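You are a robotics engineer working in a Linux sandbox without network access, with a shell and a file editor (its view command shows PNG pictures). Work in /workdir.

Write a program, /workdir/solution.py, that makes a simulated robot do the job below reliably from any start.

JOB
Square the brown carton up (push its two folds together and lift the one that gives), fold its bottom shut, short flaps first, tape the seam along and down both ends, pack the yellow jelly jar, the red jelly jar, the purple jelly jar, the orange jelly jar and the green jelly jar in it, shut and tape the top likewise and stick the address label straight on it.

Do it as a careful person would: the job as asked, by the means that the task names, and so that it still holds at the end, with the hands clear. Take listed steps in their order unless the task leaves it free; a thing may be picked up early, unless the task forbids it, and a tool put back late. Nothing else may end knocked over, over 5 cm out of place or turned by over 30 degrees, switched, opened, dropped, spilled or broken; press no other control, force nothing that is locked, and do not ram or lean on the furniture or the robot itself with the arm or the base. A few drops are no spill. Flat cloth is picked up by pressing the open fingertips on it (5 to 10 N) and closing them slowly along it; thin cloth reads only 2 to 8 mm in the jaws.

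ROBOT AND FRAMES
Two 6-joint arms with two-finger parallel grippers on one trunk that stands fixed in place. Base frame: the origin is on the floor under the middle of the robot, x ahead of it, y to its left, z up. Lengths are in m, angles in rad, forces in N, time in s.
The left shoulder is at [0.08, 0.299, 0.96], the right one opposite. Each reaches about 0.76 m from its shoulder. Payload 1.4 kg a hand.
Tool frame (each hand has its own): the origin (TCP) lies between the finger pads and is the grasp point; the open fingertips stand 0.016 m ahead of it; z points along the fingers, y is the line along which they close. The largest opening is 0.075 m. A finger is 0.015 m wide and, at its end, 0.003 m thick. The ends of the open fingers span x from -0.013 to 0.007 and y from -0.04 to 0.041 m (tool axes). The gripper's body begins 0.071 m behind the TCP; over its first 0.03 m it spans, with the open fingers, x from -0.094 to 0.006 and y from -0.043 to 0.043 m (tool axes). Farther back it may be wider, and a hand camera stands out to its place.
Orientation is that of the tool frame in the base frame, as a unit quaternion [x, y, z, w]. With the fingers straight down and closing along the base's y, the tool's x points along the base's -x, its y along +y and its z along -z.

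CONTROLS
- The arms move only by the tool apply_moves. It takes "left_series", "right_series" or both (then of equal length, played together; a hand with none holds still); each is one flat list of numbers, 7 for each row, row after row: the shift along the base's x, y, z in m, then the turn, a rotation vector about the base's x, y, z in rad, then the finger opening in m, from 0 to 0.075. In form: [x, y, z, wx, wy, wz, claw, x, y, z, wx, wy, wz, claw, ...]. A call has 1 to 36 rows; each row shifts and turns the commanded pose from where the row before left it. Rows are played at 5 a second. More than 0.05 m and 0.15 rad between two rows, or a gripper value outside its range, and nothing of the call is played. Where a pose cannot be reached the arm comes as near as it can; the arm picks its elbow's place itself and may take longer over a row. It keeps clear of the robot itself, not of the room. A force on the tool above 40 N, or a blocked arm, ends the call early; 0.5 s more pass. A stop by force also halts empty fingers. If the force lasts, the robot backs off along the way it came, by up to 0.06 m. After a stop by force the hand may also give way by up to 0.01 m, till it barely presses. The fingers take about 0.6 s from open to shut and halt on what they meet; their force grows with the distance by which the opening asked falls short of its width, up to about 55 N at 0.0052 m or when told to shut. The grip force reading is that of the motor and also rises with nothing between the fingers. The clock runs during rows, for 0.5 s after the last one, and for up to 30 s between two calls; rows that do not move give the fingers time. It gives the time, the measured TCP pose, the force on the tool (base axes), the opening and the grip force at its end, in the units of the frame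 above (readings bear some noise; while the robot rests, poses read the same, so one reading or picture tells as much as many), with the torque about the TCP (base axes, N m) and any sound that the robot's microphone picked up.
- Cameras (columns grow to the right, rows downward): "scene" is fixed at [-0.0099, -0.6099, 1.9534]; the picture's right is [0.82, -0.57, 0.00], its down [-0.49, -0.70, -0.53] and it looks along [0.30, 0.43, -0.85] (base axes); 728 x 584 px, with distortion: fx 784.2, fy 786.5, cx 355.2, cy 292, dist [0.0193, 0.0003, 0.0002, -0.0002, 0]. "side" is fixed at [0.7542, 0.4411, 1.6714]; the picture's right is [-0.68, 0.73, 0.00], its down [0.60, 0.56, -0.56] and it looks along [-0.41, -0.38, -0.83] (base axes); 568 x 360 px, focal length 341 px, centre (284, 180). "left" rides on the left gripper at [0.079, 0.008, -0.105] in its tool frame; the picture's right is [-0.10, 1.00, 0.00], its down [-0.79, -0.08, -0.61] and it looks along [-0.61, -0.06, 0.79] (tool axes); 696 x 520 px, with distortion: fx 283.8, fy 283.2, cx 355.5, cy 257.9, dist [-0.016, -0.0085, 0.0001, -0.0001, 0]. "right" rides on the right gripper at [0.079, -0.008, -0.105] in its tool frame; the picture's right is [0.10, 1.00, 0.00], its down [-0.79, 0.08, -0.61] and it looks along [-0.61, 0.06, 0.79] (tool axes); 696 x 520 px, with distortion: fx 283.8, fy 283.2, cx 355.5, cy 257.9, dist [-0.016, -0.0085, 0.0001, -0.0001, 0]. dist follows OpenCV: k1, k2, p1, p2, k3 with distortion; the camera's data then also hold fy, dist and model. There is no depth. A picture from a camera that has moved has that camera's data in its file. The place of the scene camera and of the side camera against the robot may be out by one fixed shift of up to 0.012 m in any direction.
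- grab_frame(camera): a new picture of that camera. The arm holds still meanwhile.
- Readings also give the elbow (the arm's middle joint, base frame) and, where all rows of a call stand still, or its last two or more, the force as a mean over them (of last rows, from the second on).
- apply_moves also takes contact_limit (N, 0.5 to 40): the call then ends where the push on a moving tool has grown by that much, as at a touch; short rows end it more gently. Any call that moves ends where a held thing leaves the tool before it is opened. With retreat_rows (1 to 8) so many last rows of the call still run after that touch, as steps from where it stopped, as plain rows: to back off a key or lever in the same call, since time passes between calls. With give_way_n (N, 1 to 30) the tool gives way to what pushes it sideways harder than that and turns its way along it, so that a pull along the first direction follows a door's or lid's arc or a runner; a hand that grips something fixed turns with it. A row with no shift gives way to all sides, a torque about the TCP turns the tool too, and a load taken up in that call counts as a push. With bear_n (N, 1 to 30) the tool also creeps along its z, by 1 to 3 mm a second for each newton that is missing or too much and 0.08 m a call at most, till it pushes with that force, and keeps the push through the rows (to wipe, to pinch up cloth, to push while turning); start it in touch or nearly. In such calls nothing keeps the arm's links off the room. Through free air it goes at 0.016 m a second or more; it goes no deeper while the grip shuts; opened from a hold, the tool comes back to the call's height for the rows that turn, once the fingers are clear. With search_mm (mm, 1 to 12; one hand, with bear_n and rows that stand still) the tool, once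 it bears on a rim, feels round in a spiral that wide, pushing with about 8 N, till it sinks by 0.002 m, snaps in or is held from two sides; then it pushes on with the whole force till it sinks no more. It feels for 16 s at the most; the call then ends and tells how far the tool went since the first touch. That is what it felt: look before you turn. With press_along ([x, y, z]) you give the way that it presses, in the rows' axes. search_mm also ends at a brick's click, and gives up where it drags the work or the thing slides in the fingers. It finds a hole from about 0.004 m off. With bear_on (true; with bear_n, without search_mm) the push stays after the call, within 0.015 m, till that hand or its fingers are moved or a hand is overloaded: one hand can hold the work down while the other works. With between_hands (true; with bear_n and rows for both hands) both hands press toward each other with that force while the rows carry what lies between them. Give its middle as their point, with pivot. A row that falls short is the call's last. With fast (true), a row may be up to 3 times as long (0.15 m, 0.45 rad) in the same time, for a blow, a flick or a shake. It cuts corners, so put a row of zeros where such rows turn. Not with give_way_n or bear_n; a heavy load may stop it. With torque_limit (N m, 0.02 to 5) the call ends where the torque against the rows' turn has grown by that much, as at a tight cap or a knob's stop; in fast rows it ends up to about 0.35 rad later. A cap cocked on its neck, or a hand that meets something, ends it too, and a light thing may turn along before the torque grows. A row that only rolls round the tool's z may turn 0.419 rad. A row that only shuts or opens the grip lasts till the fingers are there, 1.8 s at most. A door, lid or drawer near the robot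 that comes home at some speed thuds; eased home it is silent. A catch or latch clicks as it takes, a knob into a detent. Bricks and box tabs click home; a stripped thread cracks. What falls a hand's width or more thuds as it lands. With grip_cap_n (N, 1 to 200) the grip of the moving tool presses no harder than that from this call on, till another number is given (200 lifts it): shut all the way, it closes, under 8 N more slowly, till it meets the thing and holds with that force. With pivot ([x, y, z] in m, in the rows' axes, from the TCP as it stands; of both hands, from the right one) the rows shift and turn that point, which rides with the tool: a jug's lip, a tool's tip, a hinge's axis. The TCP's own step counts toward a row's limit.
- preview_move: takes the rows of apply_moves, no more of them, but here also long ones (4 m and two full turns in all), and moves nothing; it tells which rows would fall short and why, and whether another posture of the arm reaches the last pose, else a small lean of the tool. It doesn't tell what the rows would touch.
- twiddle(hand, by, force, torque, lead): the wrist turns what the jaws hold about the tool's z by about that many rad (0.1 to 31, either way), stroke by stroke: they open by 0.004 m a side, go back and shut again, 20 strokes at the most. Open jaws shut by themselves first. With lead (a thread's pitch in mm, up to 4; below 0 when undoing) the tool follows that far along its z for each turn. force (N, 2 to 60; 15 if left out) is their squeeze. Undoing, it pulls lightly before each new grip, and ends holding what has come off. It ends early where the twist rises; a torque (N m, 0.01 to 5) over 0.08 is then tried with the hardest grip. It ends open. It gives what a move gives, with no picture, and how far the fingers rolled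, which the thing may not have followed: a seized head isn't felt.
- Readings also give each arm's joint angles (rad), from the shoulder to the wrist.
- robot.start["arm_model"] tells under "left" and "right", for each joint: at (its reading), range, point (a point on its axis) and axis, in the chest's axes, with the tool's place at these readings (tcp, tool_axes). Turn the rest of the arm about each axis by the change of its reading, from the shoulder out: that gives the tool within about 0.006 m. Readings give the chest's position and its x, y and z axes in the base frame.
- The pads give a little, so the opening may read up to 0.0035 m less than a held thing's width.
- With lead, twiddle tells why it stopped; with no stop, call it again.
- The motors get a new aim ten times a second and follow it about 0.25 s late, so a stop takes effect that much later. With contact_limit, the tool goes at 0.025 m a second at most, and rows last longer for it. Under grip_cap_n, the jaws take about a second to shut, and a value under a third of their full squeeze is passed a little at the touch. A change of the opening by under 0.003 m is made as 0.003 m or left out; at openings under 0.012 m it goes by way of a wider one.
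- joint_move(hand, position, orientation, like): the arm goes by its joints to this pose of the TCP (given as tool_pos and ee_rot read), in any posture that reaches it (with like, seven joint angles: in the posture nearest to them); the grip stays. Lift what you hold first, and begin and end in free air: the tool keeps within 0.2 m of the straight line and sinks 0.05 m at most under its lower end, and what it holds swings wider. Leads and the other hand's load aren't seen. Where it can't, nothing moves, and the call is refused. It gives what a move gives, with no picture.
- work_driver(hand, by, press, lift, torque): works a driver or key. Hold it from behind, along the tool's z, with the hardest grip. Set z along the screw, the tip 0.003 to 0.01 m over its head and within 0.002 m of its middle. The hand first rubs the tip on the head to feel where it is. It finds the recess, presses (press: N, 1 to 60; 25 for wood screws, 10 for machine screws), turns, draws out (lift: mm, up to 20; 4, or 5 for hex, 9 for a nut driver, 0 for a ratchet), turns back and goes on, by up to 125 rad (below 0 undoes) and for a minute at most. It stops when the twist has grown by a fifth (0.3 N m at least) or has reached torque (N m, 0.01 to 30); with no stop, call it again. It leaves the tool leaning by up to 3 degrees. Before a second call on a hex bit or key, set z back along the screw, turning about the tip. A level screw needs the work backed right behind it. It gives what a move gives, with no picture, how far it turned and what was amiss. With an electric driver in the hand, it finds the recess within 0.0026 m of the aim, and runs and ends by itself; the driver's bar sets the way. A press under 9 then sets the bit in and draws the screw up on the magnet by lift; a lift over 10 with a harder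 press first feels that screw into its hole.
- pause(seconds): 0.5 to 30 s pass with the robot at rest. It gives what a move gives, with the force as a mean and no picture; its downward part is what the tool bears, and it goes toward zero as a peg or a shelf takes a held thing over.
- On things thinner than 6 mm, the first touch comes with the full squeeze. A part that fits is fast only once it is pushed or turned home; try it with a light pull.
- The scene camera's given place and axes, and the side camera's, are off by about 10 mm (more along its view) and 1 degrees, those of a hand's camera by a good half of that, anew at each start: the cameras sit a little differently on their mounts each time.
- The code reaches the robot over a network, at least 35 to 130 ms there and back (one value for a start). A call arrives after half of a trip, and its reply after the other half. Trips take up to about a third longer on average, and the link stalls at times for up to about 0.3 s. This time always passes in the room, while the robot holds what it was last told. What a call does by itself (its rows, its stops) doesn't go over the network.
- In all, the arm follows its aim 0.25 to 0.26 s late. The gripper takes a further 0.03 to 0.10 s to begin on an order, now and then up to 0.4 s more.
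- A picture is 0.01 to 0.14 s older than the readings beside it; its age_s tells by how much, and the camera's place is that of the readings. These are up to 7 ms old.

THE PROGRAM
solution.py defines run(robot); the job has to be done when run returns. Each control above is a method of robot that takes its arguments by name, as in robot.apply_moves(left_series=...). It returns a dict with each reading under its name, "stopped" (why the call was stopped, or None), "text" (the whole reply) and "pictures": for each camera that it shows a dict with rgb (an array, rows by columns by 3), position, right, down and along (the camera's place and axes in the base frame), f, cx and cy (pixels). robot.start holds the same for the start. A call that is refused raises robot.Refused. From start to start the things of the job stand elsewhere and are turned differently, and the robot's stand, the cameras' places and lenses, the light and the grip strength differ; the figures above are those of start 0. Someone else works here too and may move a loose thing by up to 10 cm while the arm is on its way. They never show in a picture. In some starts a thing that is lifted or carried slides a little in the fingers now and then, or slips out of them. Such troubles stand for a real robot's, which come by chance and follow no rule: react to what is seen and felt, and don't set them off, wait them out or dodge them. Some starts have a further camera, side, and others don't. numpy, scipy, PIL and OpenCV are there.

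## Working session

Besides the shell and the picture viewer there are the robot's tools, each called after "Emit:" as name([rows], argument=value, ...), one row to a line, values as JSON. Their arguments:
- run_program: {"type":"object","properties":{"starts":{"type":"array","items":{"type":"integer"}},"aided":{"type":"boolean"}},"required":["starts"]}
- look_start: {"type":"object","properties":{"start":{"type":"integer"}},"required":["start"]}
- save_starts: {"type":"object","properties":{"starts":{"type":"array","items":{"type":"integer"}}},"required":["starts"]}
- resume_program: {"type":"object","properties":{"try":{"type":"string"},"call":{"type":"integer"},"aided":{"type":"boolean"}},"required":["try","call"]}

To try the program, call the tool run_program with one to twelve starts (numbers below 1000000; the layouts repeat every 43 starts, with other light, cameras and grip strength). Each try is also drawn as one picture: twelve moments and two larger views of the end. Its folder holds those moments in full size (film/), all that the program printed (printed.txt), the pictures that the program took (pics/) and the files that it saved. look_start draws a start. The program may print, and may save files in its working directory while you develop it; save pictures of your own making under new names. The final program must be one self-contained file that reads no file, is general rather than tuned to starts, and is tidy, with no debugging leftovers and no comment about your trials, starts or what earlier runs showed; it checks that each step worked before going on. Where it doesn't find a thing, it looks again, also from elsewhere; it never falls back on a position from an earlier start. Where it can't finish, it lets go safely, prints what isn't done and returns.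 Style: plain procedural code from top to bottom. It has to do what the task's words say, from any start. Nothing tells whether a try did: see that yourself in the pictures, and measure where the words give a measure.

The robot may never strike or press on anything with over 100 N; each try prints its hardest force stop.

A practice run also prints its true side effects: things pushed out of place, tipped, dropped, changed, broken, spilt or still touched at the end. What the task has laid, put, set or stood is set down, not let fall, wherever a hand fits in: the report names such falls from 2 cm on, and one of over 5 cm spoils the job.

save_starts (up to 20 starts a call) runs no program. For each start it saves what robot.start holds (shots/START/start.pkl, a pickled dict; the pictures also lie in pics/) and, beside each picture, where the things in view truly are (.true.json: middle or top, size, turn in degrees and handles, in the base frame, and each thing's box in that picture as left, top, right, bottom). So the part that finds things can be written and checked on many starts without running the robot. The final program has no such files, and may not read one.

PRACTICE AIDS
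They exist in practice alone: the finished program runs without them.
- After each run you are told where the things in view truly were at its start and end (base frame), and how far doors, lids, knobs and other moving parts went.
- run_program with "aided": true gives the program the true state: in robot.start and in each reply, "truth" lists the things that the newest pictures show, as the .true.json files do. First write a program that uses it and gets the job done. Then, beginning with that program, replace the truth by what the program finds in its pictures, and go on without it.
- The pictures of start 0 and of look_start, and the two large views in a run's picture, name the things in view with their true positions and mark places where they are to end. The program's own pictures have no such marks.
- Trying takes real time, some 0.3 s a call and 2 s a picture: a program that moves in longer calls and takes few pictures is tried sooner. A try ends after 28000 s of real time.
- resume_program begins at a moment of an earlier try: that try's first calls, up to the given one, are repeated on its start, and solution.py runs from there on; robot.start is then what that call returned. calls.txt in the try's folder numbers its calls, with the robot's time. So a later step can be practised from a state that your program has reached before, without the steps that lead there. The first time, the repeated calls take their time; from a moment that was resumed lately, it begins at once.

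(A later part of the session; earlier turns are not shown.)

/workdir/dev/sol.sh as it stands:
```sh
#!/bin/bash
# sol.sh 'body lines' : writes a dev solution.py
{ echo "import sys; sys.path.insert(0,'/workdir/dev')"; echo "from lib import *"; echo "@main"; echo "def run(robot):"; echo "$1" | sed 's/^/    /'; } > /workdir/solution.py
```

```bash
cd /workdir && dev/sol.sh "init(robot)
rng=np.random.default_rng(int(abs(robot.start['left_tool_pos'][0])*1e5))
def knock(hand,name,inward):
    f=FALLEN[name]; fit=lambda p,R,g: spare(hand,[side_grip(p,R,*g)],thing_boxes(name,f)+S.box.boxes,back=0.05)
    def place(grips,yaws):
        for _ in range(600):
            p=vec(rng.uniform(0.37,0.6),SIDE[hand]*rng.uniform(0.2,S.reach[hand]),S.table+JAR_RADIUS); R=rot_z(rad(rng.choice(yaws)))
            if room_round(p-JAR_RADIUS*EZ,thing_boxes(name,f)+S.box.boxes)>0.03 and min(fit(p,R,g) for g in grips)>0.3: return p,R
        raise Trouble('no place')
    p,R=place([RIGHTING]+[(180,0)]*inward,range(-110,111,10))
    take_jar(hand,name,60); Q=R@rot_y(np.pi/2); put_jar(hand,p-JAR_HEIGHT/2*R[:,0],Q); del S.things[name]; S.things[f]=thing(f,p,R)
    if inward: p,R=place([(180,0)],range(110,251,10)); move_fallen_jar(hand,f,(180,0),p,R)
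    del S.things[f]; rest(hand); note('LAID',name,p.round(3),round(yaw_of(R)))
for hand,names in ((LEFT,JARS[:3]),(RIGHT,JARS[3:])):
    name,fit=choose([n for n in names if SIDE[hand]*S.things[n].p[1]>0],lambda n:jar_heading(hand,n,S.things[n].p,60)[1],0.5)
    if fit<0: note('SKIP',hand); continue
    try: knock(hand,name,int(rng.integers(2)))
    except Trouble as t: note('KNOCK FAILED',t); withdraw(); continue
    try: persist(lambda: name in S.things or find_lost_jar(name))
    except Trouble: note('GAVE UP'); continue
    look(SCENE); t=min(truth('jelly jar'),key=lambda t:np.linalg.norm(t2m(t['centre'])-S.things[name].p)); note('STOOD',name,t['tilt'],((t2m(t['centre'])-S.things[name].p)*1000).round())
"; python3 dev/dry.py 2>&1 | tail -3 | cut -c1-300
```

```text
0: KNOCK FAILED the orange jar is no longer between the fingers
end 0 23
travel.r[r0.12 ] back_off.l[r0.10 ] back_off.r[r0.04 ]
```

```bash
cd /workdir; ls; cat dev/dry.py; cat dev/quick.py; cat dev/sol.sh dev/solo.sh; wc -l src/*
```

```text
build.py
cache
dev
last.sh
lay.py
logs.sh
pics
runs
shots
solution.py
src
src_133
src_134
src_135
start0
two.sh
v
z.sh
"dry run of solution.py on a kinematic stand-in: catches reach problems and typos"
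import sys,os,pickle,glob,shutil,re
os.makedirs('/tmp/dry/my',exist_ok=True); os.chdir('/tmp/dry'); [os.remove(f) for f in glob.glob('*.*')]
sys.path.insert(0,'/workdir/dev'); import lib; from lib import *
class Fake:
    class Refused(Exception): pass
    def __init__(s,n):
        s.start=pickle.load(open(f'/workdir/shots/{n}/start.pkl','rb')); s.r=dict(s.start); s.t=0; s.pics=s.start['pictures']; s.r.pop('pictures'); s.r['truth']=[]; s.r['stopped']=None; s.r['heard']='rip'
    def sync(s):
        for h in HANDS:
            p,R=S.command[h]; q=inverse(h,p,R)[0]
            if S.aim[h][3].any() or S.load[h][0]: q=q-torques(h,q,S.aim[h][3])/STIFFNESS
            k=SIDE[h]; p,R=forward(h,q)
            s.r[h+'_joint angles']=[-k*q[0],q[1],0,q[2],q[3],k*q[4]+np.pi/2,-k*q[5]]; s.r[h+'_tool_pos']=p.tolist(); s.r[h+'_ee_rot']=Rotation.from_matrix(R).as_quat().tolist(); s.r[h+'_opening']=S.aim[h][2]; S.joints[h]=q
        S.reply=s.r
    def apply_moves(s,**k): s.r['time_s']+=0.5+max(len(v) for n,v in k.items() if 'series' in n)/35; return s.r
    def joint_move(s,**k): return s.r
    def pause(s,**k): return s.r
    def grab_frame(s,camera): return {**s.r,'pictures':{camera:s.pics[camera]}}
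F=Fake(os.environ.get("START",17)); _p=lib._play; W={}
def _play(rows,**k):
    fn=[f.function for f in inspect.stack(0)[2:] if f.function not in('move','move_both','push_with','shift','settle','play')][0]
    for h,v in rows.items():
        for i in list(range(0,len(v),3))+[len(v)-1]:
            o=rows[OTHER[h]][i] if OTHER[h] in rows else S.aim[OTHER[h]]; g=pose_balls(h,v[i])
            m=W.setdefault((fn,h[0]),[9]*4)
            for j,x in enumerate((reserve(h,*v[i][:2]),gaps(g,ROBOT_BOXES).min(),gaps(g,[],pose_balls(OTHER[h],o)).min(),gaps(g,thing_boxes()+(carton_boxes() if os.environ.get('CB') else [])).min())): m[j]=min(m[j],x)
    r=_p(rows,**k); F.sync(); return r
lib._play=_play; _i=lib.init
def init(*a,**k): _i(*a,**k); F.sync()
lib.init=init
def _c(name,**a): S.heard+='rip'; return getattr(F,name)(**a)
lib._call=_c
lib.call=lib._call; lib.S.swaying=False; lib.snap=lambda:None
lib.follow_carton=lambda v,b,*a:(b,0.7+b.skew*1e-3); _pin=lib.pin_lip; lib.pin_lip=lambda *a:_pin(*a) or True
lib.see_carton=lambda *a,**k:0; lib.see_thing=lambda *a,**k:True; lib.tape_missing=lambda h:lib.look_from(h,*END_VIEW[h]) and False; lib.see_gun=lambda h:None; lib.S.views=[]; lib.whiteness=lambda v,p,R:float(p[2]>0.83); lib.holds=lambda h,a,b:S.aim[h][2]<0.01 and (b>0.01 or sys._getframe(2).f_code.co_name not in ("busy","fold_shut","fold_short_flaps") or S.box.under<45 and (h==RIGHT or S.box.flaps[2]<5))
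def report(): return ' '.join(f"{f}.{h}[{'r%.2f '%m[0]*int(m[0]<0.15)}{'R%.0f '%(m[1]*1e3)*int(m[1]<0)}{'O%.0f '%(m[2]*1e3)*int(m[2]<0)}{'B%.0f'%(m[3]*1e3)*int(m[3]<0.003)}]" for (f,h),m in W.items() if m[0]<0.15 or min(m[1:3])<0 or m[3]<0.003)
if __name__=='__main__':
    g={}; exec(open(sys.argv[1] if len(sys.argv)>1 else '/workdir/solution.py').read(),g); g['run'](F)
    t=open('log.txt').read() if os.path.exists('log.txt') else ''
    print(t if os.environ.get('V') else '\n'.join([l for l in t.split('\n') if '!' in l or 'FAIL' in l or l[:3]=='end'][-6:])); print(report())
"teleporting stand-in: checks only the waypoints. quick(body) -> {function.hand: [reserve, robot gap, table gap, things gap]}"
import sys,os; os.makedirs('/tmp/dry/my',exist_ok=True); os.chdir('/tmp/dry')
sys.path.insert(0,'/workdir/dev'); import lib; from lib import *
class F: start=pickle.load(open('/workdir/shots/17/start.pkl','rb'))
W={}
def record(h,w,r):
    f=sys._getframe(2)
    while f.f_code.co_name in('move','move_both','push_with','shift','<listcomp>','together','ease','close','roll','fold','unfold','set_down','let_go_of_flap','pinch_flap','travel'): f=f.f_back
    g=pose_balls(h,w); m=W.setdefault(f.f_code.co_name[:14]+'.'+h[0],[9]*5)
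    for j,x in enumerate((r if r<-1e-6 else reserve(h,*w[:2]),gaps(g,ROBOT_BOXES).min(),gaps(g,[slab(S.table)]).min(),gaps(g,thing_boxes(*S.ignore)).min(),gaps(g,[],other_arm(h)).min())): m[j]=min(m[j],x)
def move_both(paths,speed=0,**k):
    S.heard+='rip'
    for h,p in paths.items():
        for w in p:
            if w is not S.aim[h]: w0=w; w=lib.reachable(h,w); record(h,w,-np.linalg.norm(rotvec(w[1]@w0[1].T)))
            S.aim[h]=w
def travel(h,w,**k): move_both({h:[lib.reachable(h,w) if S.grip[h] and S.grip[h].name in JARS else w]})
no=lambda *a,**k:None; PIN_=set()
for k,v in dict(move_both=move_both,travel=travel,where=lambda h:S.aim[h][:2],settle=no,see_carton=lambda *a:0,note=no,holds=lambda *a:True,holds_flap=lambda h:h in PIN_,whiteness=lambda v,p,R:float(p[2]>0.83),tape_missing=lambda h:lib.look_from(h,*END_VIEW[h]) and False,see_gun=no,see_thing=lambda *a:True,look=no,
                follow_carton=lambda v,b,*a:(b,0.7+b.skew*1e-3),tsum=no,herr=no,terr=no).items(): setattr(lib,k,v)
_pin=lib.pin_lip; lib.pin_lip=lambda *a:_pin(*a) or True
_where=where; _close,_letgo,_check=lib.close,lib.let_go_of_flap,lib.check_flap
def close(h):
    _close(h)
    if sys._getframe(1).f_code.co_name=='pinch_flap': PIN_.add(h)
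lib.close=close; lib.let_go_of_flap=lambda h:(PIN_.discard(h),_letgo(h)); lib.check_flap=lambda h:PIN_.add(h); lib.tip_in=lambda b,h:(S.aim[h][0]+S.aim[h][1]@TIP-b.middle)@b.axes; lib.miss=lambda *a:np.zeros(6); lib.force=lambda h:0*EZ; S.views=[]
def reset(table=0.734):
    lib.where=_where; begin(F); lib.where=lambda h:S.aim[h][:2]; S.table=table; S.reply=dict(S.reply,heard='rip snap'); S.ignore=(); W.clear(); PIN_.clear()
    S.aim={h:(*rest_pose(h),WIDE,NO_PUSH) for h in HANDS}
def report(r=-0.04,R=-0.01,T=-0.002,B=0.0,O=-0.005):
    return ' '.join(f"{f}[{'r%.2f '%m[0]*int(m[0]<r)}{'R%.0f '%(m[1]*1e3)*int(m[1]<R)}{'T%.0f '%(m[2]*1e3)*int(m[2]<T)}{'B%.0f '%(m[3]*1e3)*int(m[3]<B)}{'O%.0f'%(m[4]*1e3)*int(m[4]<O and f[:5]!='hand_')}]".replace(' ]',']') for f,m in W.items() if m[0]<r or m[1]<R or m[2]<T or m[3]<B or m[4]<O and f[:5]!='hand_')
def run(code): exec(code,vars(lib))
#!/bin/bash
# sol.sh 'body lines' : writes a dev solution.py
{ echo "import sys; sys.path.insert(0,'/workdir/dev')"; echo "from lib import *"; echo "@main"; echo "def run(robot):"; echo "$1" | sed 's/^/    /'; } > /workdir/solution.py
#!/bin/bash
# single-file version with the logging harness
cd /workdir
{ cat src/*.py; echo; echo; grep -v '^for _f in sorted' dev/lib.py; printf '\n@main\ndef run(robot):\n    job(robot)\n'; } > solution.py
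python3 - <<'P'
s=open('/workdir/solution.py').read().replace("if not k and sys._getframe(1).f_code.co_filename.startswith('/workdir/src'):","if not k:")
open('/workdir/solution.py','w').write(s)
P
   246 src/a_base.py
   314 src/b_motion.py
   110 src/c_room.py
    37 src/d_carton.py
   174 src/e_see.py
   208 src/f_find.py
    65 src/g_plan.py
    84 src/h_look.py
   234 src/i_open.py
   293 src/j_close.py
   101 src/k_carry.py
   276 src/l_tape.py
    45 src/m_turn.py
   229 src/n_jars.py
   108 src/o_label.py
   173 src/p_job.py
  2697 total
```

```bash
cd /workdir; cat src/n_jars.py; cat src/k_carry.py; tail -60 solution.py
```

```text
# ---------------------------------------------------------------- the jars

# For each hand, the places in the carton that it can fill: u, w, and the hand's heading and tilt there.
SLOTS = {LEFT: [(-0.075, -0.014, 0, -12), (0.075, -0.014, 180, -12), (0.0, -0.016, 0, -6)],
         RIGHT: [(0.039, 0.042, -100, -12), (-0.039, 0.042, -90, -12), (0.0, -0.042, 75, -12)]}
PACKING_TILT, RIGHTING, FLOOR, TIGHT = -12, (0, -30), 2 * CARD, -0.5


def jar_grip(p, heading, tilt, claw=0.07):
    """From above the fingers hold the lid; from the side they reach farther round the jar."""
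    R, height, short = pointing(heading, tilt), np.interp(tilt, (20, 60), (0.057, 0.047)), np.interp(tilt, (15, 45), (0.008, 0))
    return p + height * EZ - short * R[:, 2] + 0.003 * R[:, 0], R, claw, NO_PUSH


def jar_heading(hand, name, p, tilt, packing=False):
    """The hand's heading for a jar that stands at p, and how well it fits, now or when the carton stands ready for packing."""
    outward = np.degrees(np.arctan2(*(p - ARM_BASE[hand])[1::-1]))
    boxes = thing_boxes(name) + (upright(WORKING_PLACES[0]).boxes if packing and S.box.stance == LYING else S.box.boxes)
    return choose([outward + a * s for a in (0, 20, 40, 60, 75, 90, 100, 108) for s in (1, -1)],
                  lambda heading: spare(hand, [jar_grip(p, heading, tilt)], boxes, back=0.05), 0.7)


def holds_jar(hand):
    return holds(hand, 0.04, 0.053)


def check_jar(hand):
    if not holds_jar(hand):
        raise Trouble(f"the {hand} hand has no hold of the jar")


def take_jar(hand, name, tilt):
    def grip_on(jar):
        heading, fit = jar_heading(hand, name, jar.p, tilt)
        if fit < TIGHT:
            raise Trouble(f"the {name} jar cannot be gripped")
        return jar_grip(jar.p, heading, tilt)

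    goal = approach(hand, name, grip_on, 0.07)
    move(hand, backed(goal, 0.03), speed=0.1)
    settle(hand, within=0.003)
    if S.attempt < 3 and has_moved(name, hand):
        raise Trouble(f"the {name} jar is no longer between the fingers")
    move(hand, goal, speed=0.06)
    note("reach", miss(hand)[:3] @ goal[1] * 1000)
    if miss(hand)[:3] @ goal[1][:, 2] > 0.012:
        raise Trouble(f"something keeps the fingers from the {name} jar")
    settle(hand)
    close(hand)
    check_jar(hand)
    (place, R), p, axes = where(hand), S.things[name].p, goal[1] @ pointing(0, tilt).T
    hold(hand, name, p + axes[:, 1] * (axes[:, 1] @ (place - p)), axes)
    move(hand, *[bring(hand, held_pose(hand)[0] + z * EZ, axes) for z in (0.02, 0.06, 0.1)], speed=0.12)
    check_jar(hand)


def carry_jar(hand, p, R):
    travel(hand, bring(hand, p, R))
    check_jar(hand)


def put_jar(hand, p, R):
    carry_jar(hand, p + 0.1 * EZ, R)
    set_down(hand, p, R, 0.07)
    move(hand, backed(S.aim[hand], 0.07), speed=0.1)


def stand_jar(hand, spot):
    """Sets the jar down on the table."""
    tilt = np.degrees(np.arctan2(S.grip[hand].R[2, 0], -S.grip[hand].R[2, 2]))
    put_jar(hand, spot, rot_z(rad(jar_heading(hand, S.grip[hand].name, spot, tilt)[0])))


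def hands_for(name):
    return sorted(HANDS, key=lambda hand: -SIDE[hand] * S.things[name].p[1])


def in_the_way(p):
    """Whether a jar there hinders opening the carton or turning it over."""
    if S.box.under > 45:
        return False
    swept = [box for skew in (2, OVERBEND) for box in lying(ground(S.box), skew).boxes]
    return (p[0] < 0.58 and -0.23 < p[1] < 0.3) or (p[0] < 0.61 and abs(p[1]) < 0.2) or room_round(p, swept) < 0.03


def room_round(p, boxes):
    return gaps(balls((*p + 0.03 * EZ, JAR_RADIUS)), boxes)[0]


def fetching(hand, name, packing=False):
    """The hand's tilt for taking the jar from where it stands, and how well it fits."""
    return choose(range(0, 60, 4), lambda tilt: jar_heading(hand, name, S.things[name].p, tilt, packing)[1], 0.7)


def free_spots(hand, name):
    """Places on the hand's side where the jar would be out of the way, roomy and near ones first."""
    def room(spot):
        return min(room_round(spot, thing_boxes(name) + S.box.boxes), room_round(spot, S.things[GUN].boxes) - 0.03)

    spots = [vec(x, y * SIDE[hand], S.table) for x in (0.37, 0.395, 0.42, 0.445, 0.47) for y in np.arange(S.reach[hand], 0.2, -0.02)]
    return sorted((s for s in spots if room(s) > 0.015 and not in_the_way(s)),
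                  key=lambda s: 0.1 * np.linalg.norm(s - S.things[name].p) - min(room(s), 0.05))


def parking(hand, name):
    """The hand's tilt for moving the jar, a spot for it, and how well both fit."""
    tilt, fit = fetching(hand, name)
    spot, fit_there = choose(free_spots(hand, name) * int(fit > TIGHT),
                             lambda s: min(jar_heading(hand, name, s, tilt)[1], jar_heading(hand, name, s, PACKING_TILT, True)[1]), 0.7)
    return tilt, spot, min(fit, fit_there)


def park_jar(name):
    """Stands the jar where it is out of the way and can be gripped for packing."""
    hand, fit = choose(hands_for(name), lambda h: parking(h, name)[2], 0.5)
    if fit < TIGHT:
        raise Trouble(f"the {name} jar cannot be moved")
    tilt, spot, _ = parking(hand, name)
    note("park", name, hand, tilt, spot, fit)
    take_jar(hand, name, tilt)
    stand_jar(hand, spot)
    rest(hand)


def side_grip(p, R, turned, tilt):
    """Round a fallen jar; the hand heads toward its lid unless it is turned."""
    axes = R @ pointing(turned, tilt)
    return p + R @ (0.013, 0, 0.002) + 0.003 * axes[:, 0], axes, WIDE, NO_PUSH


def move_fallen_jar(hand, fallen, grip, p, R):
    goal = approach(hand, fallen, lambda jar: side_grip(jar.p, jar.R, *grip), 0.07)
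    move(hand, backed(goal, 0.03), goal, speed=0.06)
    settle(hand)
    close(hand)
    check_jar(hand)
    jar = S.things[fallen]
    hold(hand, fallen, jar.p + jar.R[:, 1] * (jar.R[:, 1] @ (where(hand)[0] - jar.p)), jar.R)
    shift(hand, 0.1 * EZ, speed=0.12)
    put_jar(hand, p, R)


def right_jar(name):
    """Stands a fallen jar up at a free spot; if the grip for that does not fit where it lies, it is first laid there."""
    def fit(hand, p, R, grip):
        return spare(hand, [side_grip(p, R, *grip)], thing_boxes(fallen) + S.box.boxes, back=0.05)

    def laid(spot, yaw):
        return spot + JAR_RADIUS * EZ, rot_z(rad(yaw))

    def stood(spot, yaw):
        return spot + JAR_HEIGHT / 2 * EZ, rot_z(rad(yaw)) @ rot_y(-np.pi / 2)

    def best_yaw(spot, posed, *grips):
        return choose(range(0, 360, 15), lambda yaw: min(fit(hand, *posed(spot, yaw), g) for g in grips), 0.7)

    fallen, jar = FALLEN[name], S.things[FALLEN[name]]
    options = [(hand, (turned, tilt)) for tilt in (RIGHTING[1], 0, -15, 15, 30, 45) for hand in hands_for(fallen) for turned in (0, 180)]
    (hand, grip), here = choose(options, lambda option: fit(option[0], jar.p, jar.R, option[1]), 0.5)
    spot, there = choose(free_spots(hand, fallen), lambda s: min(best_yaw(s, stood, RIGHTING)[1], best_yaw(s, laid, grip, RIGHTING)[1]), 0.5)
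    note("right", hand, grip, here, spot, there)
    if min(here, there) < TIGHT:
        raise Trouble(f"the {name} jar has fallen over where it cannot be gripped")
    if grip != RIGHTING:
        move_fallen_jar(hand, fallen, grip, *laid(spot, best_yaw(spot, laid, grip, RIGHTING)[0]))
    move_fallen_jar(hand, fallen, RIGHTING, *stood(spot, best_yaw(spot, stood, RIGHTING)[0]))
    del S.things[fallen]
    S.things[name] = thing(name, spot, np.eye(3))
    rest(hand)


def find_lost_jar(name):
    S.things.pop(FALLEN[name], None)
    views = look_around()
    for form in (name, FALLEN[name]):
        found = find_thing(views, form)
        if found:
            S.things[form] = found
            return None if form == name else right_jar(name)
    raise Trouble(f"the {name} jar is not to be seen")


def packing_hand(name):
    """The hand that can grip the jar for packing and has a slot left, or None."""
    for hand in hands_for(name):
        if len(S.packed[hand]) < 3 and jar_heading(hand, name, S.things[name].p, PACKING_TILT)[1] > 0.5:
            return hand
    return None


def clear_the_way():
    """Moves the jars that are in the carton's way, or would be out of reach behind it."""
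    for name in JARS:
        if name not in S.things:
            find_lost_jar(name)
    for name in sorted(JARS, key=lambda n: S.things[n].p[0]):
        if in_the_way(S.things[name].p) or all(fetching(hand, name, True)[1] < 0.5 for hand in hands_for(name)):
            park_jar(name)


def pack_jar(name):
    """Lowers the jar into its slot: nearer the middle at first, and leaning till the gripper's back has passed the flaps' edges."""
    def over_slot(height, inward, lean=0):
        place = vec(u, w, height - WALL - CARD) - inward * unit((u, 2 * w, 0))
        return S.box.middle + S.box.axes @ place, S.box.axes @ rot_z(rad(heading)) @ rot_y(-rad(lean))

    if name not in S.things:
        find_lost_jar(name)
    if not packing_hand(name):
        park_jar(name)
    hand = packing_hand(name)
    u, w, heading, tilt = SLOTS[hand][len(S.packed[hand])]
    take_jar(hand, name, tilt)
    carry_jar(hand, *over_slot(0.2, 0.02))
    see_carton(0.005, 2)
    way = [reachable(hand, bring(hand, *over_slot(*step))) for step in ((0.2, 0.02), (0.15, 0.02), (0.11, 0.01, 6), (0.075, 0.004, 6), (0.05, 0.002))]
    for stretch in (way[:2], way[2:4], way[4:]):
        move(hand, *stretch, speed=0.08)
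        settle(hand, within=0.003, most=3)
        note("in", miss(hand)[:3] * 1000, herr(name, *held_pose(hand)), terr(S.box))
        if not holds_jar(hand) or np.linalg.norm(miss(hand)[:3]) > 0.012:
            raise Trouble(f"the {name} jar does not go in")
    set_down(hand, *over_slot(FLOOR, 0), 0.056)
    S.packed[hand].append(name)
    del S.things[name]
    move(hand, *[(p, R, 0.056, NO_PUSH) for p, R, _, _ in way[::-1][:-1]], speed=0.12)
    rest(hand)


# ---------------------------------------------------------------- carrying things

GUN_NOSE = balls((-0.035, 0.02, 0, 0.028), (0, 0, 0.015, 0.013), (0, 0, -0.015, 0.013), (-0.005, 0.045, 0, 0.026))
GUN_BALLS = np.vstack([GUN_NOSE, balls(*[(x, 0.0335, 0, 0.017) for x in (-0.275, -0.25, -0.225, -0.2, -0.175)]),
                       np.c_[circle(ROLL, 0.028, 6)[0], [0.028] * 6]])
BODIES = {GUN: (GUN_BALLS, 3.7, vec(-0.114, 0.044, 0)), LABEL: (balls(), 0.0, 0 * EZ),
          **{name: (balls((0, 0, 0.024, 0.025), (0, 0, 0.042, 0.025)), 1.2, 0.03 * EZ) for name in JARS},
          **{FALLEN[name]: (balls((-0.009, 0, 0, 0.025), (0.009, 0, 0, 0.025)), 1.2, 0 * EZ) for name in JARS}}


def hold(hand, name, p, R):
    """Notes how a thing lies in the hand."""
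    place, axes = where(hand)
    S.grip[hand] = grip = SimpleNamespace(name=name, p=(p - place) @ axes, R=axes.T @ R)
    shape, weight, middle = BODIES[name]
    S.held[hand], S.load[hand] = placed(shape, grip.p, grip.R), (weight, grip.p + grip.R @ middle)
    S.things.pop(name, None)


def unhold(hand):
    S.grip[hand], S.held[hand], S.load[hand] = None, balls(), NO_LOAD


def held_pose(hand):
    p, R = where(hand)
    return p + R @ S.grip[hand].p, R @ S.grip[hand].R


def bring(hand, p, R, push=0 * EZ):
    """The waypoint that puts the held thing at this pose, where it pushes with its origin."""
    axes = R @ S.grip[hand].R.T
    place = p - axes @ S.grip[hand].p
    return place, axes, S.aim[hand][2], np.r_[push, np.cross(p - place - axes @ TIP, push)]


def called(name):
    return name + " jar" * (name not in (GUN, LABEL))


def seek(name):
    found = find_thing(look_around(), name)
    if not found:
        raise Trouble(f"the {called(name)} is not to be seen")
    S.things[name] = found


def see_things(*names):
    """Brings their places up to date from the last pictures, where those show them."""
    for name in names:
        old = S.things.pop(name)
        S.things[name] = find_thing(S.views, name, old) or old


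def see_thing(name, hand):
    """Looks at a thing from close by; tells if it is where it was thought to be."""
    old = S.things.pop(name)
    found = find_thing([look(hand), look(SCENE)], name, old)
    if not found:
        seek(name)
        return False
    S.things[name] = found
    note("thing", name, herr(name, found.p, found.R))
    return np.linalg.norm(found.p - old.p) + 0.15 * np.linalg.norm(rotvec(found.R @ old.R.T)) < 0.015


def has_moved(name, hand):
    old = S.things[name]
    found = find_thing([look(hand), look(SCENE)], name, old)
    note("close", name, found and (found.p - old.p) * 1000)
    return not found or np.linalg.norm((found.p - old.p)[:2]) > 0.01


def approach(hand, name, grip_on, back):
    """Brings the open hand before a thing, which may have been moved meanwhile, and gives the pose for gripping it."""
    if name not in S.things:
        seek(name)
    for _ in range(4):
        travel(hand, backed(grip_on(S.things[name]), back))
        if see_thing(name, hand):
            S.taken_from[name], goal = S.things[name], grip_on(S.things[name])
            if np.linalg.norm(rotvec(goal[1] @ S.aim[hand][1].T)) > 0.25:
                travel(hand, backed(goal, back))
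            return goal
    raise Trouble(f"the {called(name)} does not keep its place")


def close(hand):
    move(hand, *[pose(hand, claw=0.0)] * 3)


def set_down(hand, p, R, claw):
    """Lowers the held thing till it stands, and opens the hand."""
    move(hand, bring(hand, p + 0.012 * EZ, R), speed=0.08)
    settle(hand, within=0.002, most=4)
    move(hand, bring(hand, p - 0.002 * EZ, R), speed=0.03)
    note("down", miss(hand)[:3] * 1000, force(hand), herr(S.grip[hand].name, *held_pose(hand)))
    S.things[S.grip[hand].name] = thing(S.grip[hand].name, p, R)
    unhold(hand)
    move(hand, *[S.aim[hand]] * 2, *[pose(hand, claw=claw)] * 3)
import sys; sys.path.insert(0,'/workdir/dev')
from lib import *
@main
def run(robot):
    init(robot)
    rng=np.random.default_rng(int(abs(robot.start['left_tool_pos'][0])*1e5))
    def knock(hand,name,inward):
        f=FALLEN[name]; fit=lambda p,R,g: spare(hand,[side_grip(p,R,*g)],thing_boxes(name,f)+S.box.boxes,back=0.05)
        def place(grips,yaws):
            for _ in range(600):
                p=vec(rng.uniform(0.37,0.6),SIDE[hand]*rng.uniform(0.2,S.reach[hand]),S.table+JAR_RADIUS); R=rot_z(rad(rng.choice(yaws)))
                if room_round(p-JAR_RADIUS*EZ,thing_boxes(name,f)+S.box.boxes)>0.03 and min(fit(p,R,g) for g in grips)>0.3: return p,R
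            raise Trouble('no place')
        p,R=place([RIGHTING]+[(180,0)]*inward,range(-110,111,10))
        take_jar(hand,name,60); Q=R@rot_y(np.pi/2); put_jar(hand,p-JAR_HEIGHT/2*R[:,0],Q); del S.things[name]; S.things[f]=thing(f,p,R)
        if inward: p,R=place([(180,0)],range(110,251,10)); move_fallen_jar(hand,f,(180,0),p,R)
        del S.things[f]; rest(hand); note('LAID',name,p.round(3),round(yaw_of(R)))
    for hand,names in ((LEFT,JARS[:3]),(RIGHT,JARS[3:])):
        name,fit=choose([n for n in names if SIDE[hand]*S.things[n].p[1]>0],lambda n:jar_heading(hand,n,S.things[n].p,60)[1],0.5)
        if fit<0: note('SKIP',hand); continue
        try: knock(hand,name,int(rng.integers(2)))
        except Trouble as t: note('KNOCK FAILED',t); withdraw(); continue
        try: persist(lambda: name in S.things or find_lost_jar(name))
        except Trouble: note('GAVE UP'); continue
        look(SCENE); t=min(truth('jelly jar'),key=lambda t:np.linalg.norm(t2m(t['centre'])-S.things[name].p)); note('STOOD',name,t['tilt'],((t2m(t['centre'])-S.things[name].p)*1000).round())
    
```

```bash
cd /workdir; sed -i 's/^lib.see_carton=lambda \*a,\*\*k:0; /lib.has_moved=lambda *a:False; lib.see_carton=lambda *a,**k:0; /' dev/dry.py; sed -i 's/see_thing=lambda \*a:True,look=no,/see_thing=lambda *a:True,has_moved=lambda *a:False,look=no,/' dev/quick.py; cp solution.py dev/test_fallen.py; time V=1 python3 dev/dry.py 2>&1 | tail -30; cat dev/lib.py
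```

```text
/tmp/dry 28463ddb
0: survey 0.72 0.89 0.99 0.99 1.0 1.11 1.07 1.07 0.52 [ 1 0 0 -1 2 2] [ 1 0 0 -5 2 -4]
0: KNOCK FAILED no place
0: reach [0.055 0.854 0.014]
0: down [-0.185 -0.035 0.042] [0.7 0. 0.2]
0: down [-0.726 0.195 0.084] [0.7 0. 0.2]
0: LAID orange [ 0.499 -0.525 0.756] -170
0: orange 0.51 0.47
FAIL ValueError('min() iterable argument is empty') run:25 < run:133
end 0 90

travel.r[r0.05 ] back_off.l[r0.10 ] back_off.r[r0.04 ] close.r[B-17] set_down.r[r0.09 B-16] put_jar.r[r0.07 ] move_fallen_jar.r[r0.13 ]
# dev harness: production parts + logging, resume, cached calibration
import inspect,glob,os,json,pickle,sys,hashlib,time
for _f in sorted(glob.glob('/workdir/src/*.py')): exec(compile(open(_f).read(),_f,'exec'))
from PIL import Image
np.set_printoptions(precision=3,suppress=True,linewidth=200)
L,R_=LEFT,RIGHT
class D: n=0; hist={}; tag=''; quiet=False
def log(*a):
    with open('log.txt','a') as f: print(*a,file=f)
def truth(name): return [t for t in S.reply.get('truth',[]) if t['name']==name]
def t2m(p): return S.t2m[0]@vec(*p)+S.t2m[1]
def tsum():
    o={''.join(w[0] for w in t['name'].split()[2:4]):t['now'] for t in S.reply.get('truth',[]) if 'now' in t}
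    return ' '.join(f'{k}{v:.0f}' for k,v in sorted(o.items()) if k not in('bw','lw') and (abs(v)>2 or k=='rw'))
def cerr(b):
    "model minus truth: middle (mm, carton axes), yaw, skew, true tilt"
    t=truth('brown carton')
    if not t or not hasattr(S,'t2m') or 'centre' not in t[0]: return None
    c=t2m(t[0]['centre']); k=min((6,9),key=lambda k:np.linalg.norm(b.boxes[k][0]-c))
    w={x['name'].split()[2]:x['now'] for x in S.reply['truth'] if x['name'].endswith(' wall')}
    sk=w.get('right',w.get('left',180-w.get('back',180-b.skew))); sk=sk if k==6 and (b.skew-90)*(sk-90)>-50 or b.skew<60 else 180-sk if b.under>45 else sk
    dy=(b.yaw-t[0]['yaw']-np.degrees(rotvec(S.t2m[0])[2])+90)%180-90; A=rot_z(-rad(dy))@b.axes
    mid=c+(1 if k==6 else -1)*A@vec(HALF_WIDTH*np.cos(rad(sk)),HALF_WIDTH*np.sin(rad(sk))+CARD/2,0)+A[:,2]*WALL/2
    return np.r_[(b.middle-mid)@b.axes*1000,dy,b.skew-sk,t[0]['tilt']]
def terr(b):
    e=cerr(b)
    return '' if e is None else f"err{e[:3].round().astype(int)} y{e[3]:.1f} s{e[4]:.0f} t{e[5]:.0f}".replace('[ ','[')
def herr(name,p,R):
    "model minus truth (mm, thing axes)"
    if not hasattr(S,'t2m'): return ''
    f=lambda x:str((x*1000).round().astype(int)).replace('[ ','[')
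    if name==GUN:
        t=truth('red tape gun')
        if not t or 'handles' not in t[0]: return ''
        a,b=(vec(-.1383,.0499,0)-(t2m(t[0]['centre'])-p)@R),(vec(-.232,.033,0)-(t2m(t[0]['handles'][0])-p)@R)
        return 'h'+f(b)+'r'+f(b+(a-b)*2.5)
    t=truth('address label' if name==LABEL else 'jelly jar'); c=p+R@vec(0,0,0.0325*(name!=LABEL))
    return f(min(((c-t2m(x['centre']))@R for x in t if 'centre' in x),key=np.linalg.norm,default=0*EZ))
def snap():
    D.hist[D.n]=pickle.dumps({k:v for k,v in vars(S).items() if k not in('robot','reply','views','points','doubt')})
    with open('hist.pkl','ab') as f: pickle.dump((D.n,D.hist[D.n]),f)
_call,_play,_look=call,play,look
def call(name,**a):
    if name=='grab_frame' and S.swaying: call('pause',seconds=0.5)
    snap(); r=_call(name,**a); D.n+=1
    if r.get('stopped'): log(f'#{D.n}',name,str(r['stopped'])[:150])
    if name=='grab_frame':
        p=r['pictures'][a['camera']]; os.makedirs('my',exist_ok=True); Image.fromarray(p['rgb']).save(f"my/{D.n:03d}_{a['camera']}.jpg",quality=93,subsampling=0)
    return r
def show(hs,tag=''):
    r=S.reply; out=f"#{D.n} [{r['time_s']:.0f}] {tag} "
    for h in hs:
        p,R=where(h); c,Rc=S.aim[h][:2]
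        out+=f"{h[0].upper()}{p} e{((p-c)*1000).round().astype(int)} r{np.degrees(np.linalg.norm(rotvec(R@Rc.T))):.0f} F{np.round(force(h)).astype(int)} o{opening(h)*1000:.0f} g{r[h+'_gripper_force']:.0f} "
    if r['stopped']: out+=' STOP '+str(r['stopped'])[:80]
    for k in r:
        if 'reach' in k or 'leant' in k or 'sound' in k or 'hear' in k: out+=f' {k[:60] if 'leant' in k else k[:24]}:{str(r[k])[:90]}'
    log(' '.join(out.split()).replace('[ ','['))
def caller(): return [f.function for f in inspect.stack(0)[2:] if f.function not in('move','move_both','push_with','shift','steer','<listcomp>')][0][:12]
def play(rows):
    try: _play(rows)
    finally:
        pickle.dump((D.n,S.command,{k:v for k,v in S.reply.items() if k!='pictures'},caller()),open('replies.pkl','ab'))
        if not D.quiet or S.reply['stopped'] or any('reach' in k or 'leant' in k for k in S.reply): show(rows,caller())
def note(*a): log(f'{D.n}:',' '.join(' '.join(str(x.round(1) if isinstance(x,np.ndarray) and abs(x).max()>1 else x) for x in a).split()).replace('np.float64',''))
def look(hand,picture=None):
    v=_look(hand,picture)
    v['file']=os.path.abspath(f'my/{D.n:03d}_{hand}')
    if picture is None: pickle.dump({k:x for k,x in v.items() if k not in('rgb','smooth','free')},open(f"my/{D.n:03d}_{hand}.pkl",'wb'))
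    return v
grab=look
def revive(V):
    S.held=getattr(S,'held',{h:balls() for h in HANDS})
    for i,v in enumerate(V):
        v['smooth']=cv2.GaussianBlur(v['rgb'].astype(np.float32),(0,0),0.7); v.setdefault('claw',0.075)
        if 'other arm' in v: v['arms']=v['other arm']
        if 'arms' not in v:
            o=V[i^1] if len(V)==20 else None; v['arms']=arm_balls(o['hand'],o['joints']+S.errors[o['hand']][:6],0.075) if o else balls()
        v['free']=free_pixels(v)
    return V
def lean(V): return [{k:x for k,x in v.items() if k not in('smooth','free')} for v in V]
_follow=follow_carton
def follow_carton(views,box,*spread):
    t0=time.time(); b,sc=_follow(views,box,*spread)
    pickle.dump(([v['file'] for v in views],box,spread,b,S.reply.get('truth',[]),getattr(S,'t2m',None)),open(f'my/{D.n:03d}_track.pkl','wb'))
    note(f'see {sc:.2f} ({b.middle[0]:.3f},{b.middle[1]:.3f}) t{(b.table-S.table)*1000:.0f} y{b.yaw:.0f} s{b.skew:.0f}',b.flaps.round().astype(int),'|',terr(b),tsum())
    return b,sc
_calibrate=calibrate
def calibrate():
    f=S.cache
    if os.path.exists(f) and type(S.robot).__name__=='Fake':
        e,_,_,V=pickle.load(open(f,'rb')); S.errors.update(e); S.aim={h:(*where(h),WIDE,NO_PUSH) for h in HANDS}; return revive(V)
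    return _calibrate()
def init(robot,src=None,n=None):
    begin(robot); D.n=0; D.hist={}; D.quiet=True
    if src:
        src=glob.glob(f'/workdir/runs/{src}*')[0]; f=open(src+'/hist.pkl','rb')
        try:
            while 1: k,v=pickle.load(f); D.hist[k]=v
        except EOFError: pass
        with open('hist.pkl','wb') as g:
            for k in D.hist:
                if k<n: pickle.dump((k,D.hist[k]),g)
        vars(S).update(pickle.loads(D.hist[n])); S.trim={h:v.copy() for h,v in S.trim.items()}; D.n=n; S.grip=getattr(S,'grip',{h:None for h in HANDS}); return
    fresh(robot); survey()
def fresh(robot):
    key=hashlib.md5(repr([robot.start['left_tool_pos'],robot.start['right_tool_pos'],robot.start['pictures']['left']['f']]).encode()).hexdigest()[:8]
    S.cache=f'/workdir/cache/{key}.pkl'; log(os.getcwd(),key)
_survey=survey
def survey():
    T0=S.robot.start.get('truth',[]); n0=note; sc=[]; globals()['note']=lambda *a:sc.append(a[1])
    try: _survey()
    finally: globals()['note']=n0; note('survey',*sc,np.degrees(S.errors[LEFT][:6]).round().astype(int),np.degrees(S.errors[RIGHT][:6]).round().astype(int))
    P=np.array([t['centre'] for t in T0 if t['name'] in('jelly jar','address label') and 'centre' in t])
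    if len(P)>2:
        M=np.array([t.p+EZ*0.032*(n!=LABEL) for n,t in S.things.items() if n!=GUN]); Q=M[cdist(P,M).argmin(1)]
        a,b=P-P.mean(0),Q-Q.mean(0); A=rot_z(np.arctan2(np.cross(a,b)[:,2].sum(),(a*b)[:,:2].sum())); S.t2m=(A,Q.mean(0)-A@P.mean(0)); note('t2m resid',(np.linalg.norm(P@A.T+S.t2m[1]-Q,axis=1)*1000).round())
STEPS[0]=(STEPS[0][0],survey)
def print(*a,**k):
    import builtins,traceback
    if not k and sys._getframe(1).f_code.co_filename.startswith('/workdir/src'):
        e=sys.exc_info(); log(f'{D.n}: TROUBLE' if e[1] else f'{D.n}:',*a,' < '.join(f'{f.name}:{f.lineno}' for f in traceback.extract_tb(e[2])[::-1]) if e[1] else '')
    builtins.print(*a,**k)
def job(robot,first=0,last=99):
    if first==0: begin(robot); D.n=0; D.hist={}; D.quiet=True; fresh(robot)
    for k,(title,*step) in list(enumerate(STEPS))[first:last]: note('STEP',k,title,round(S.reply['time_s']),round(time.time()-T00)); persist(*step)
    note('ALL DONE')
T00=time.time()
def tip(p,R,off=(0,0,0.016)): return np.array(p)-R@np.array(off)
T=0.7345
def main(f):
    def run(robot):
        try: f(robot)
        except BaseException:
            import traceback; e=sys.exc_info(); log('FAIL',repr(e[1])[:300],' < '.join(f'{f.name}:{f.lineno}' for f in traceback.extract_tb(e[2])[::-1]))
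        finally: snap(); log('end',D.n,round(S.reply['time_s']))
    return run
def why(hand,ws,boxes=(),others=balls()):
    "per waypoint: reserve(joint) and least gaps in mm (ball index)"
    o=[]
    for w in ws:
        q,st=motor_angles(hand,*w[:2]); m=np.minimum(q-JOINT_LOW,JOINT_HIGH-q); g=pose_balls(hand,w); s=f'r{reserve(hand,*w[:2]):.2f}j{m.argmin() if m.min()<8*st else "S"}'
        for n,a in (('T',([slab(S.table)],balls())),('R',(ROBOT_BOXES,balls())),('B',(boxes,balls())),('O',([],others))):
            d=gaps(g,*a)
            if d.min()<0.02: k=(d/np.minimum(0.4*g[:,3],0.01)).argmin(); s+=f' {n}{d[k]*1000:.0f}#{k}'
        o.append(s)
    return ' | '.join(o)
real	0m20.793s
user	0m20.458s
sys	0m1.021s
```

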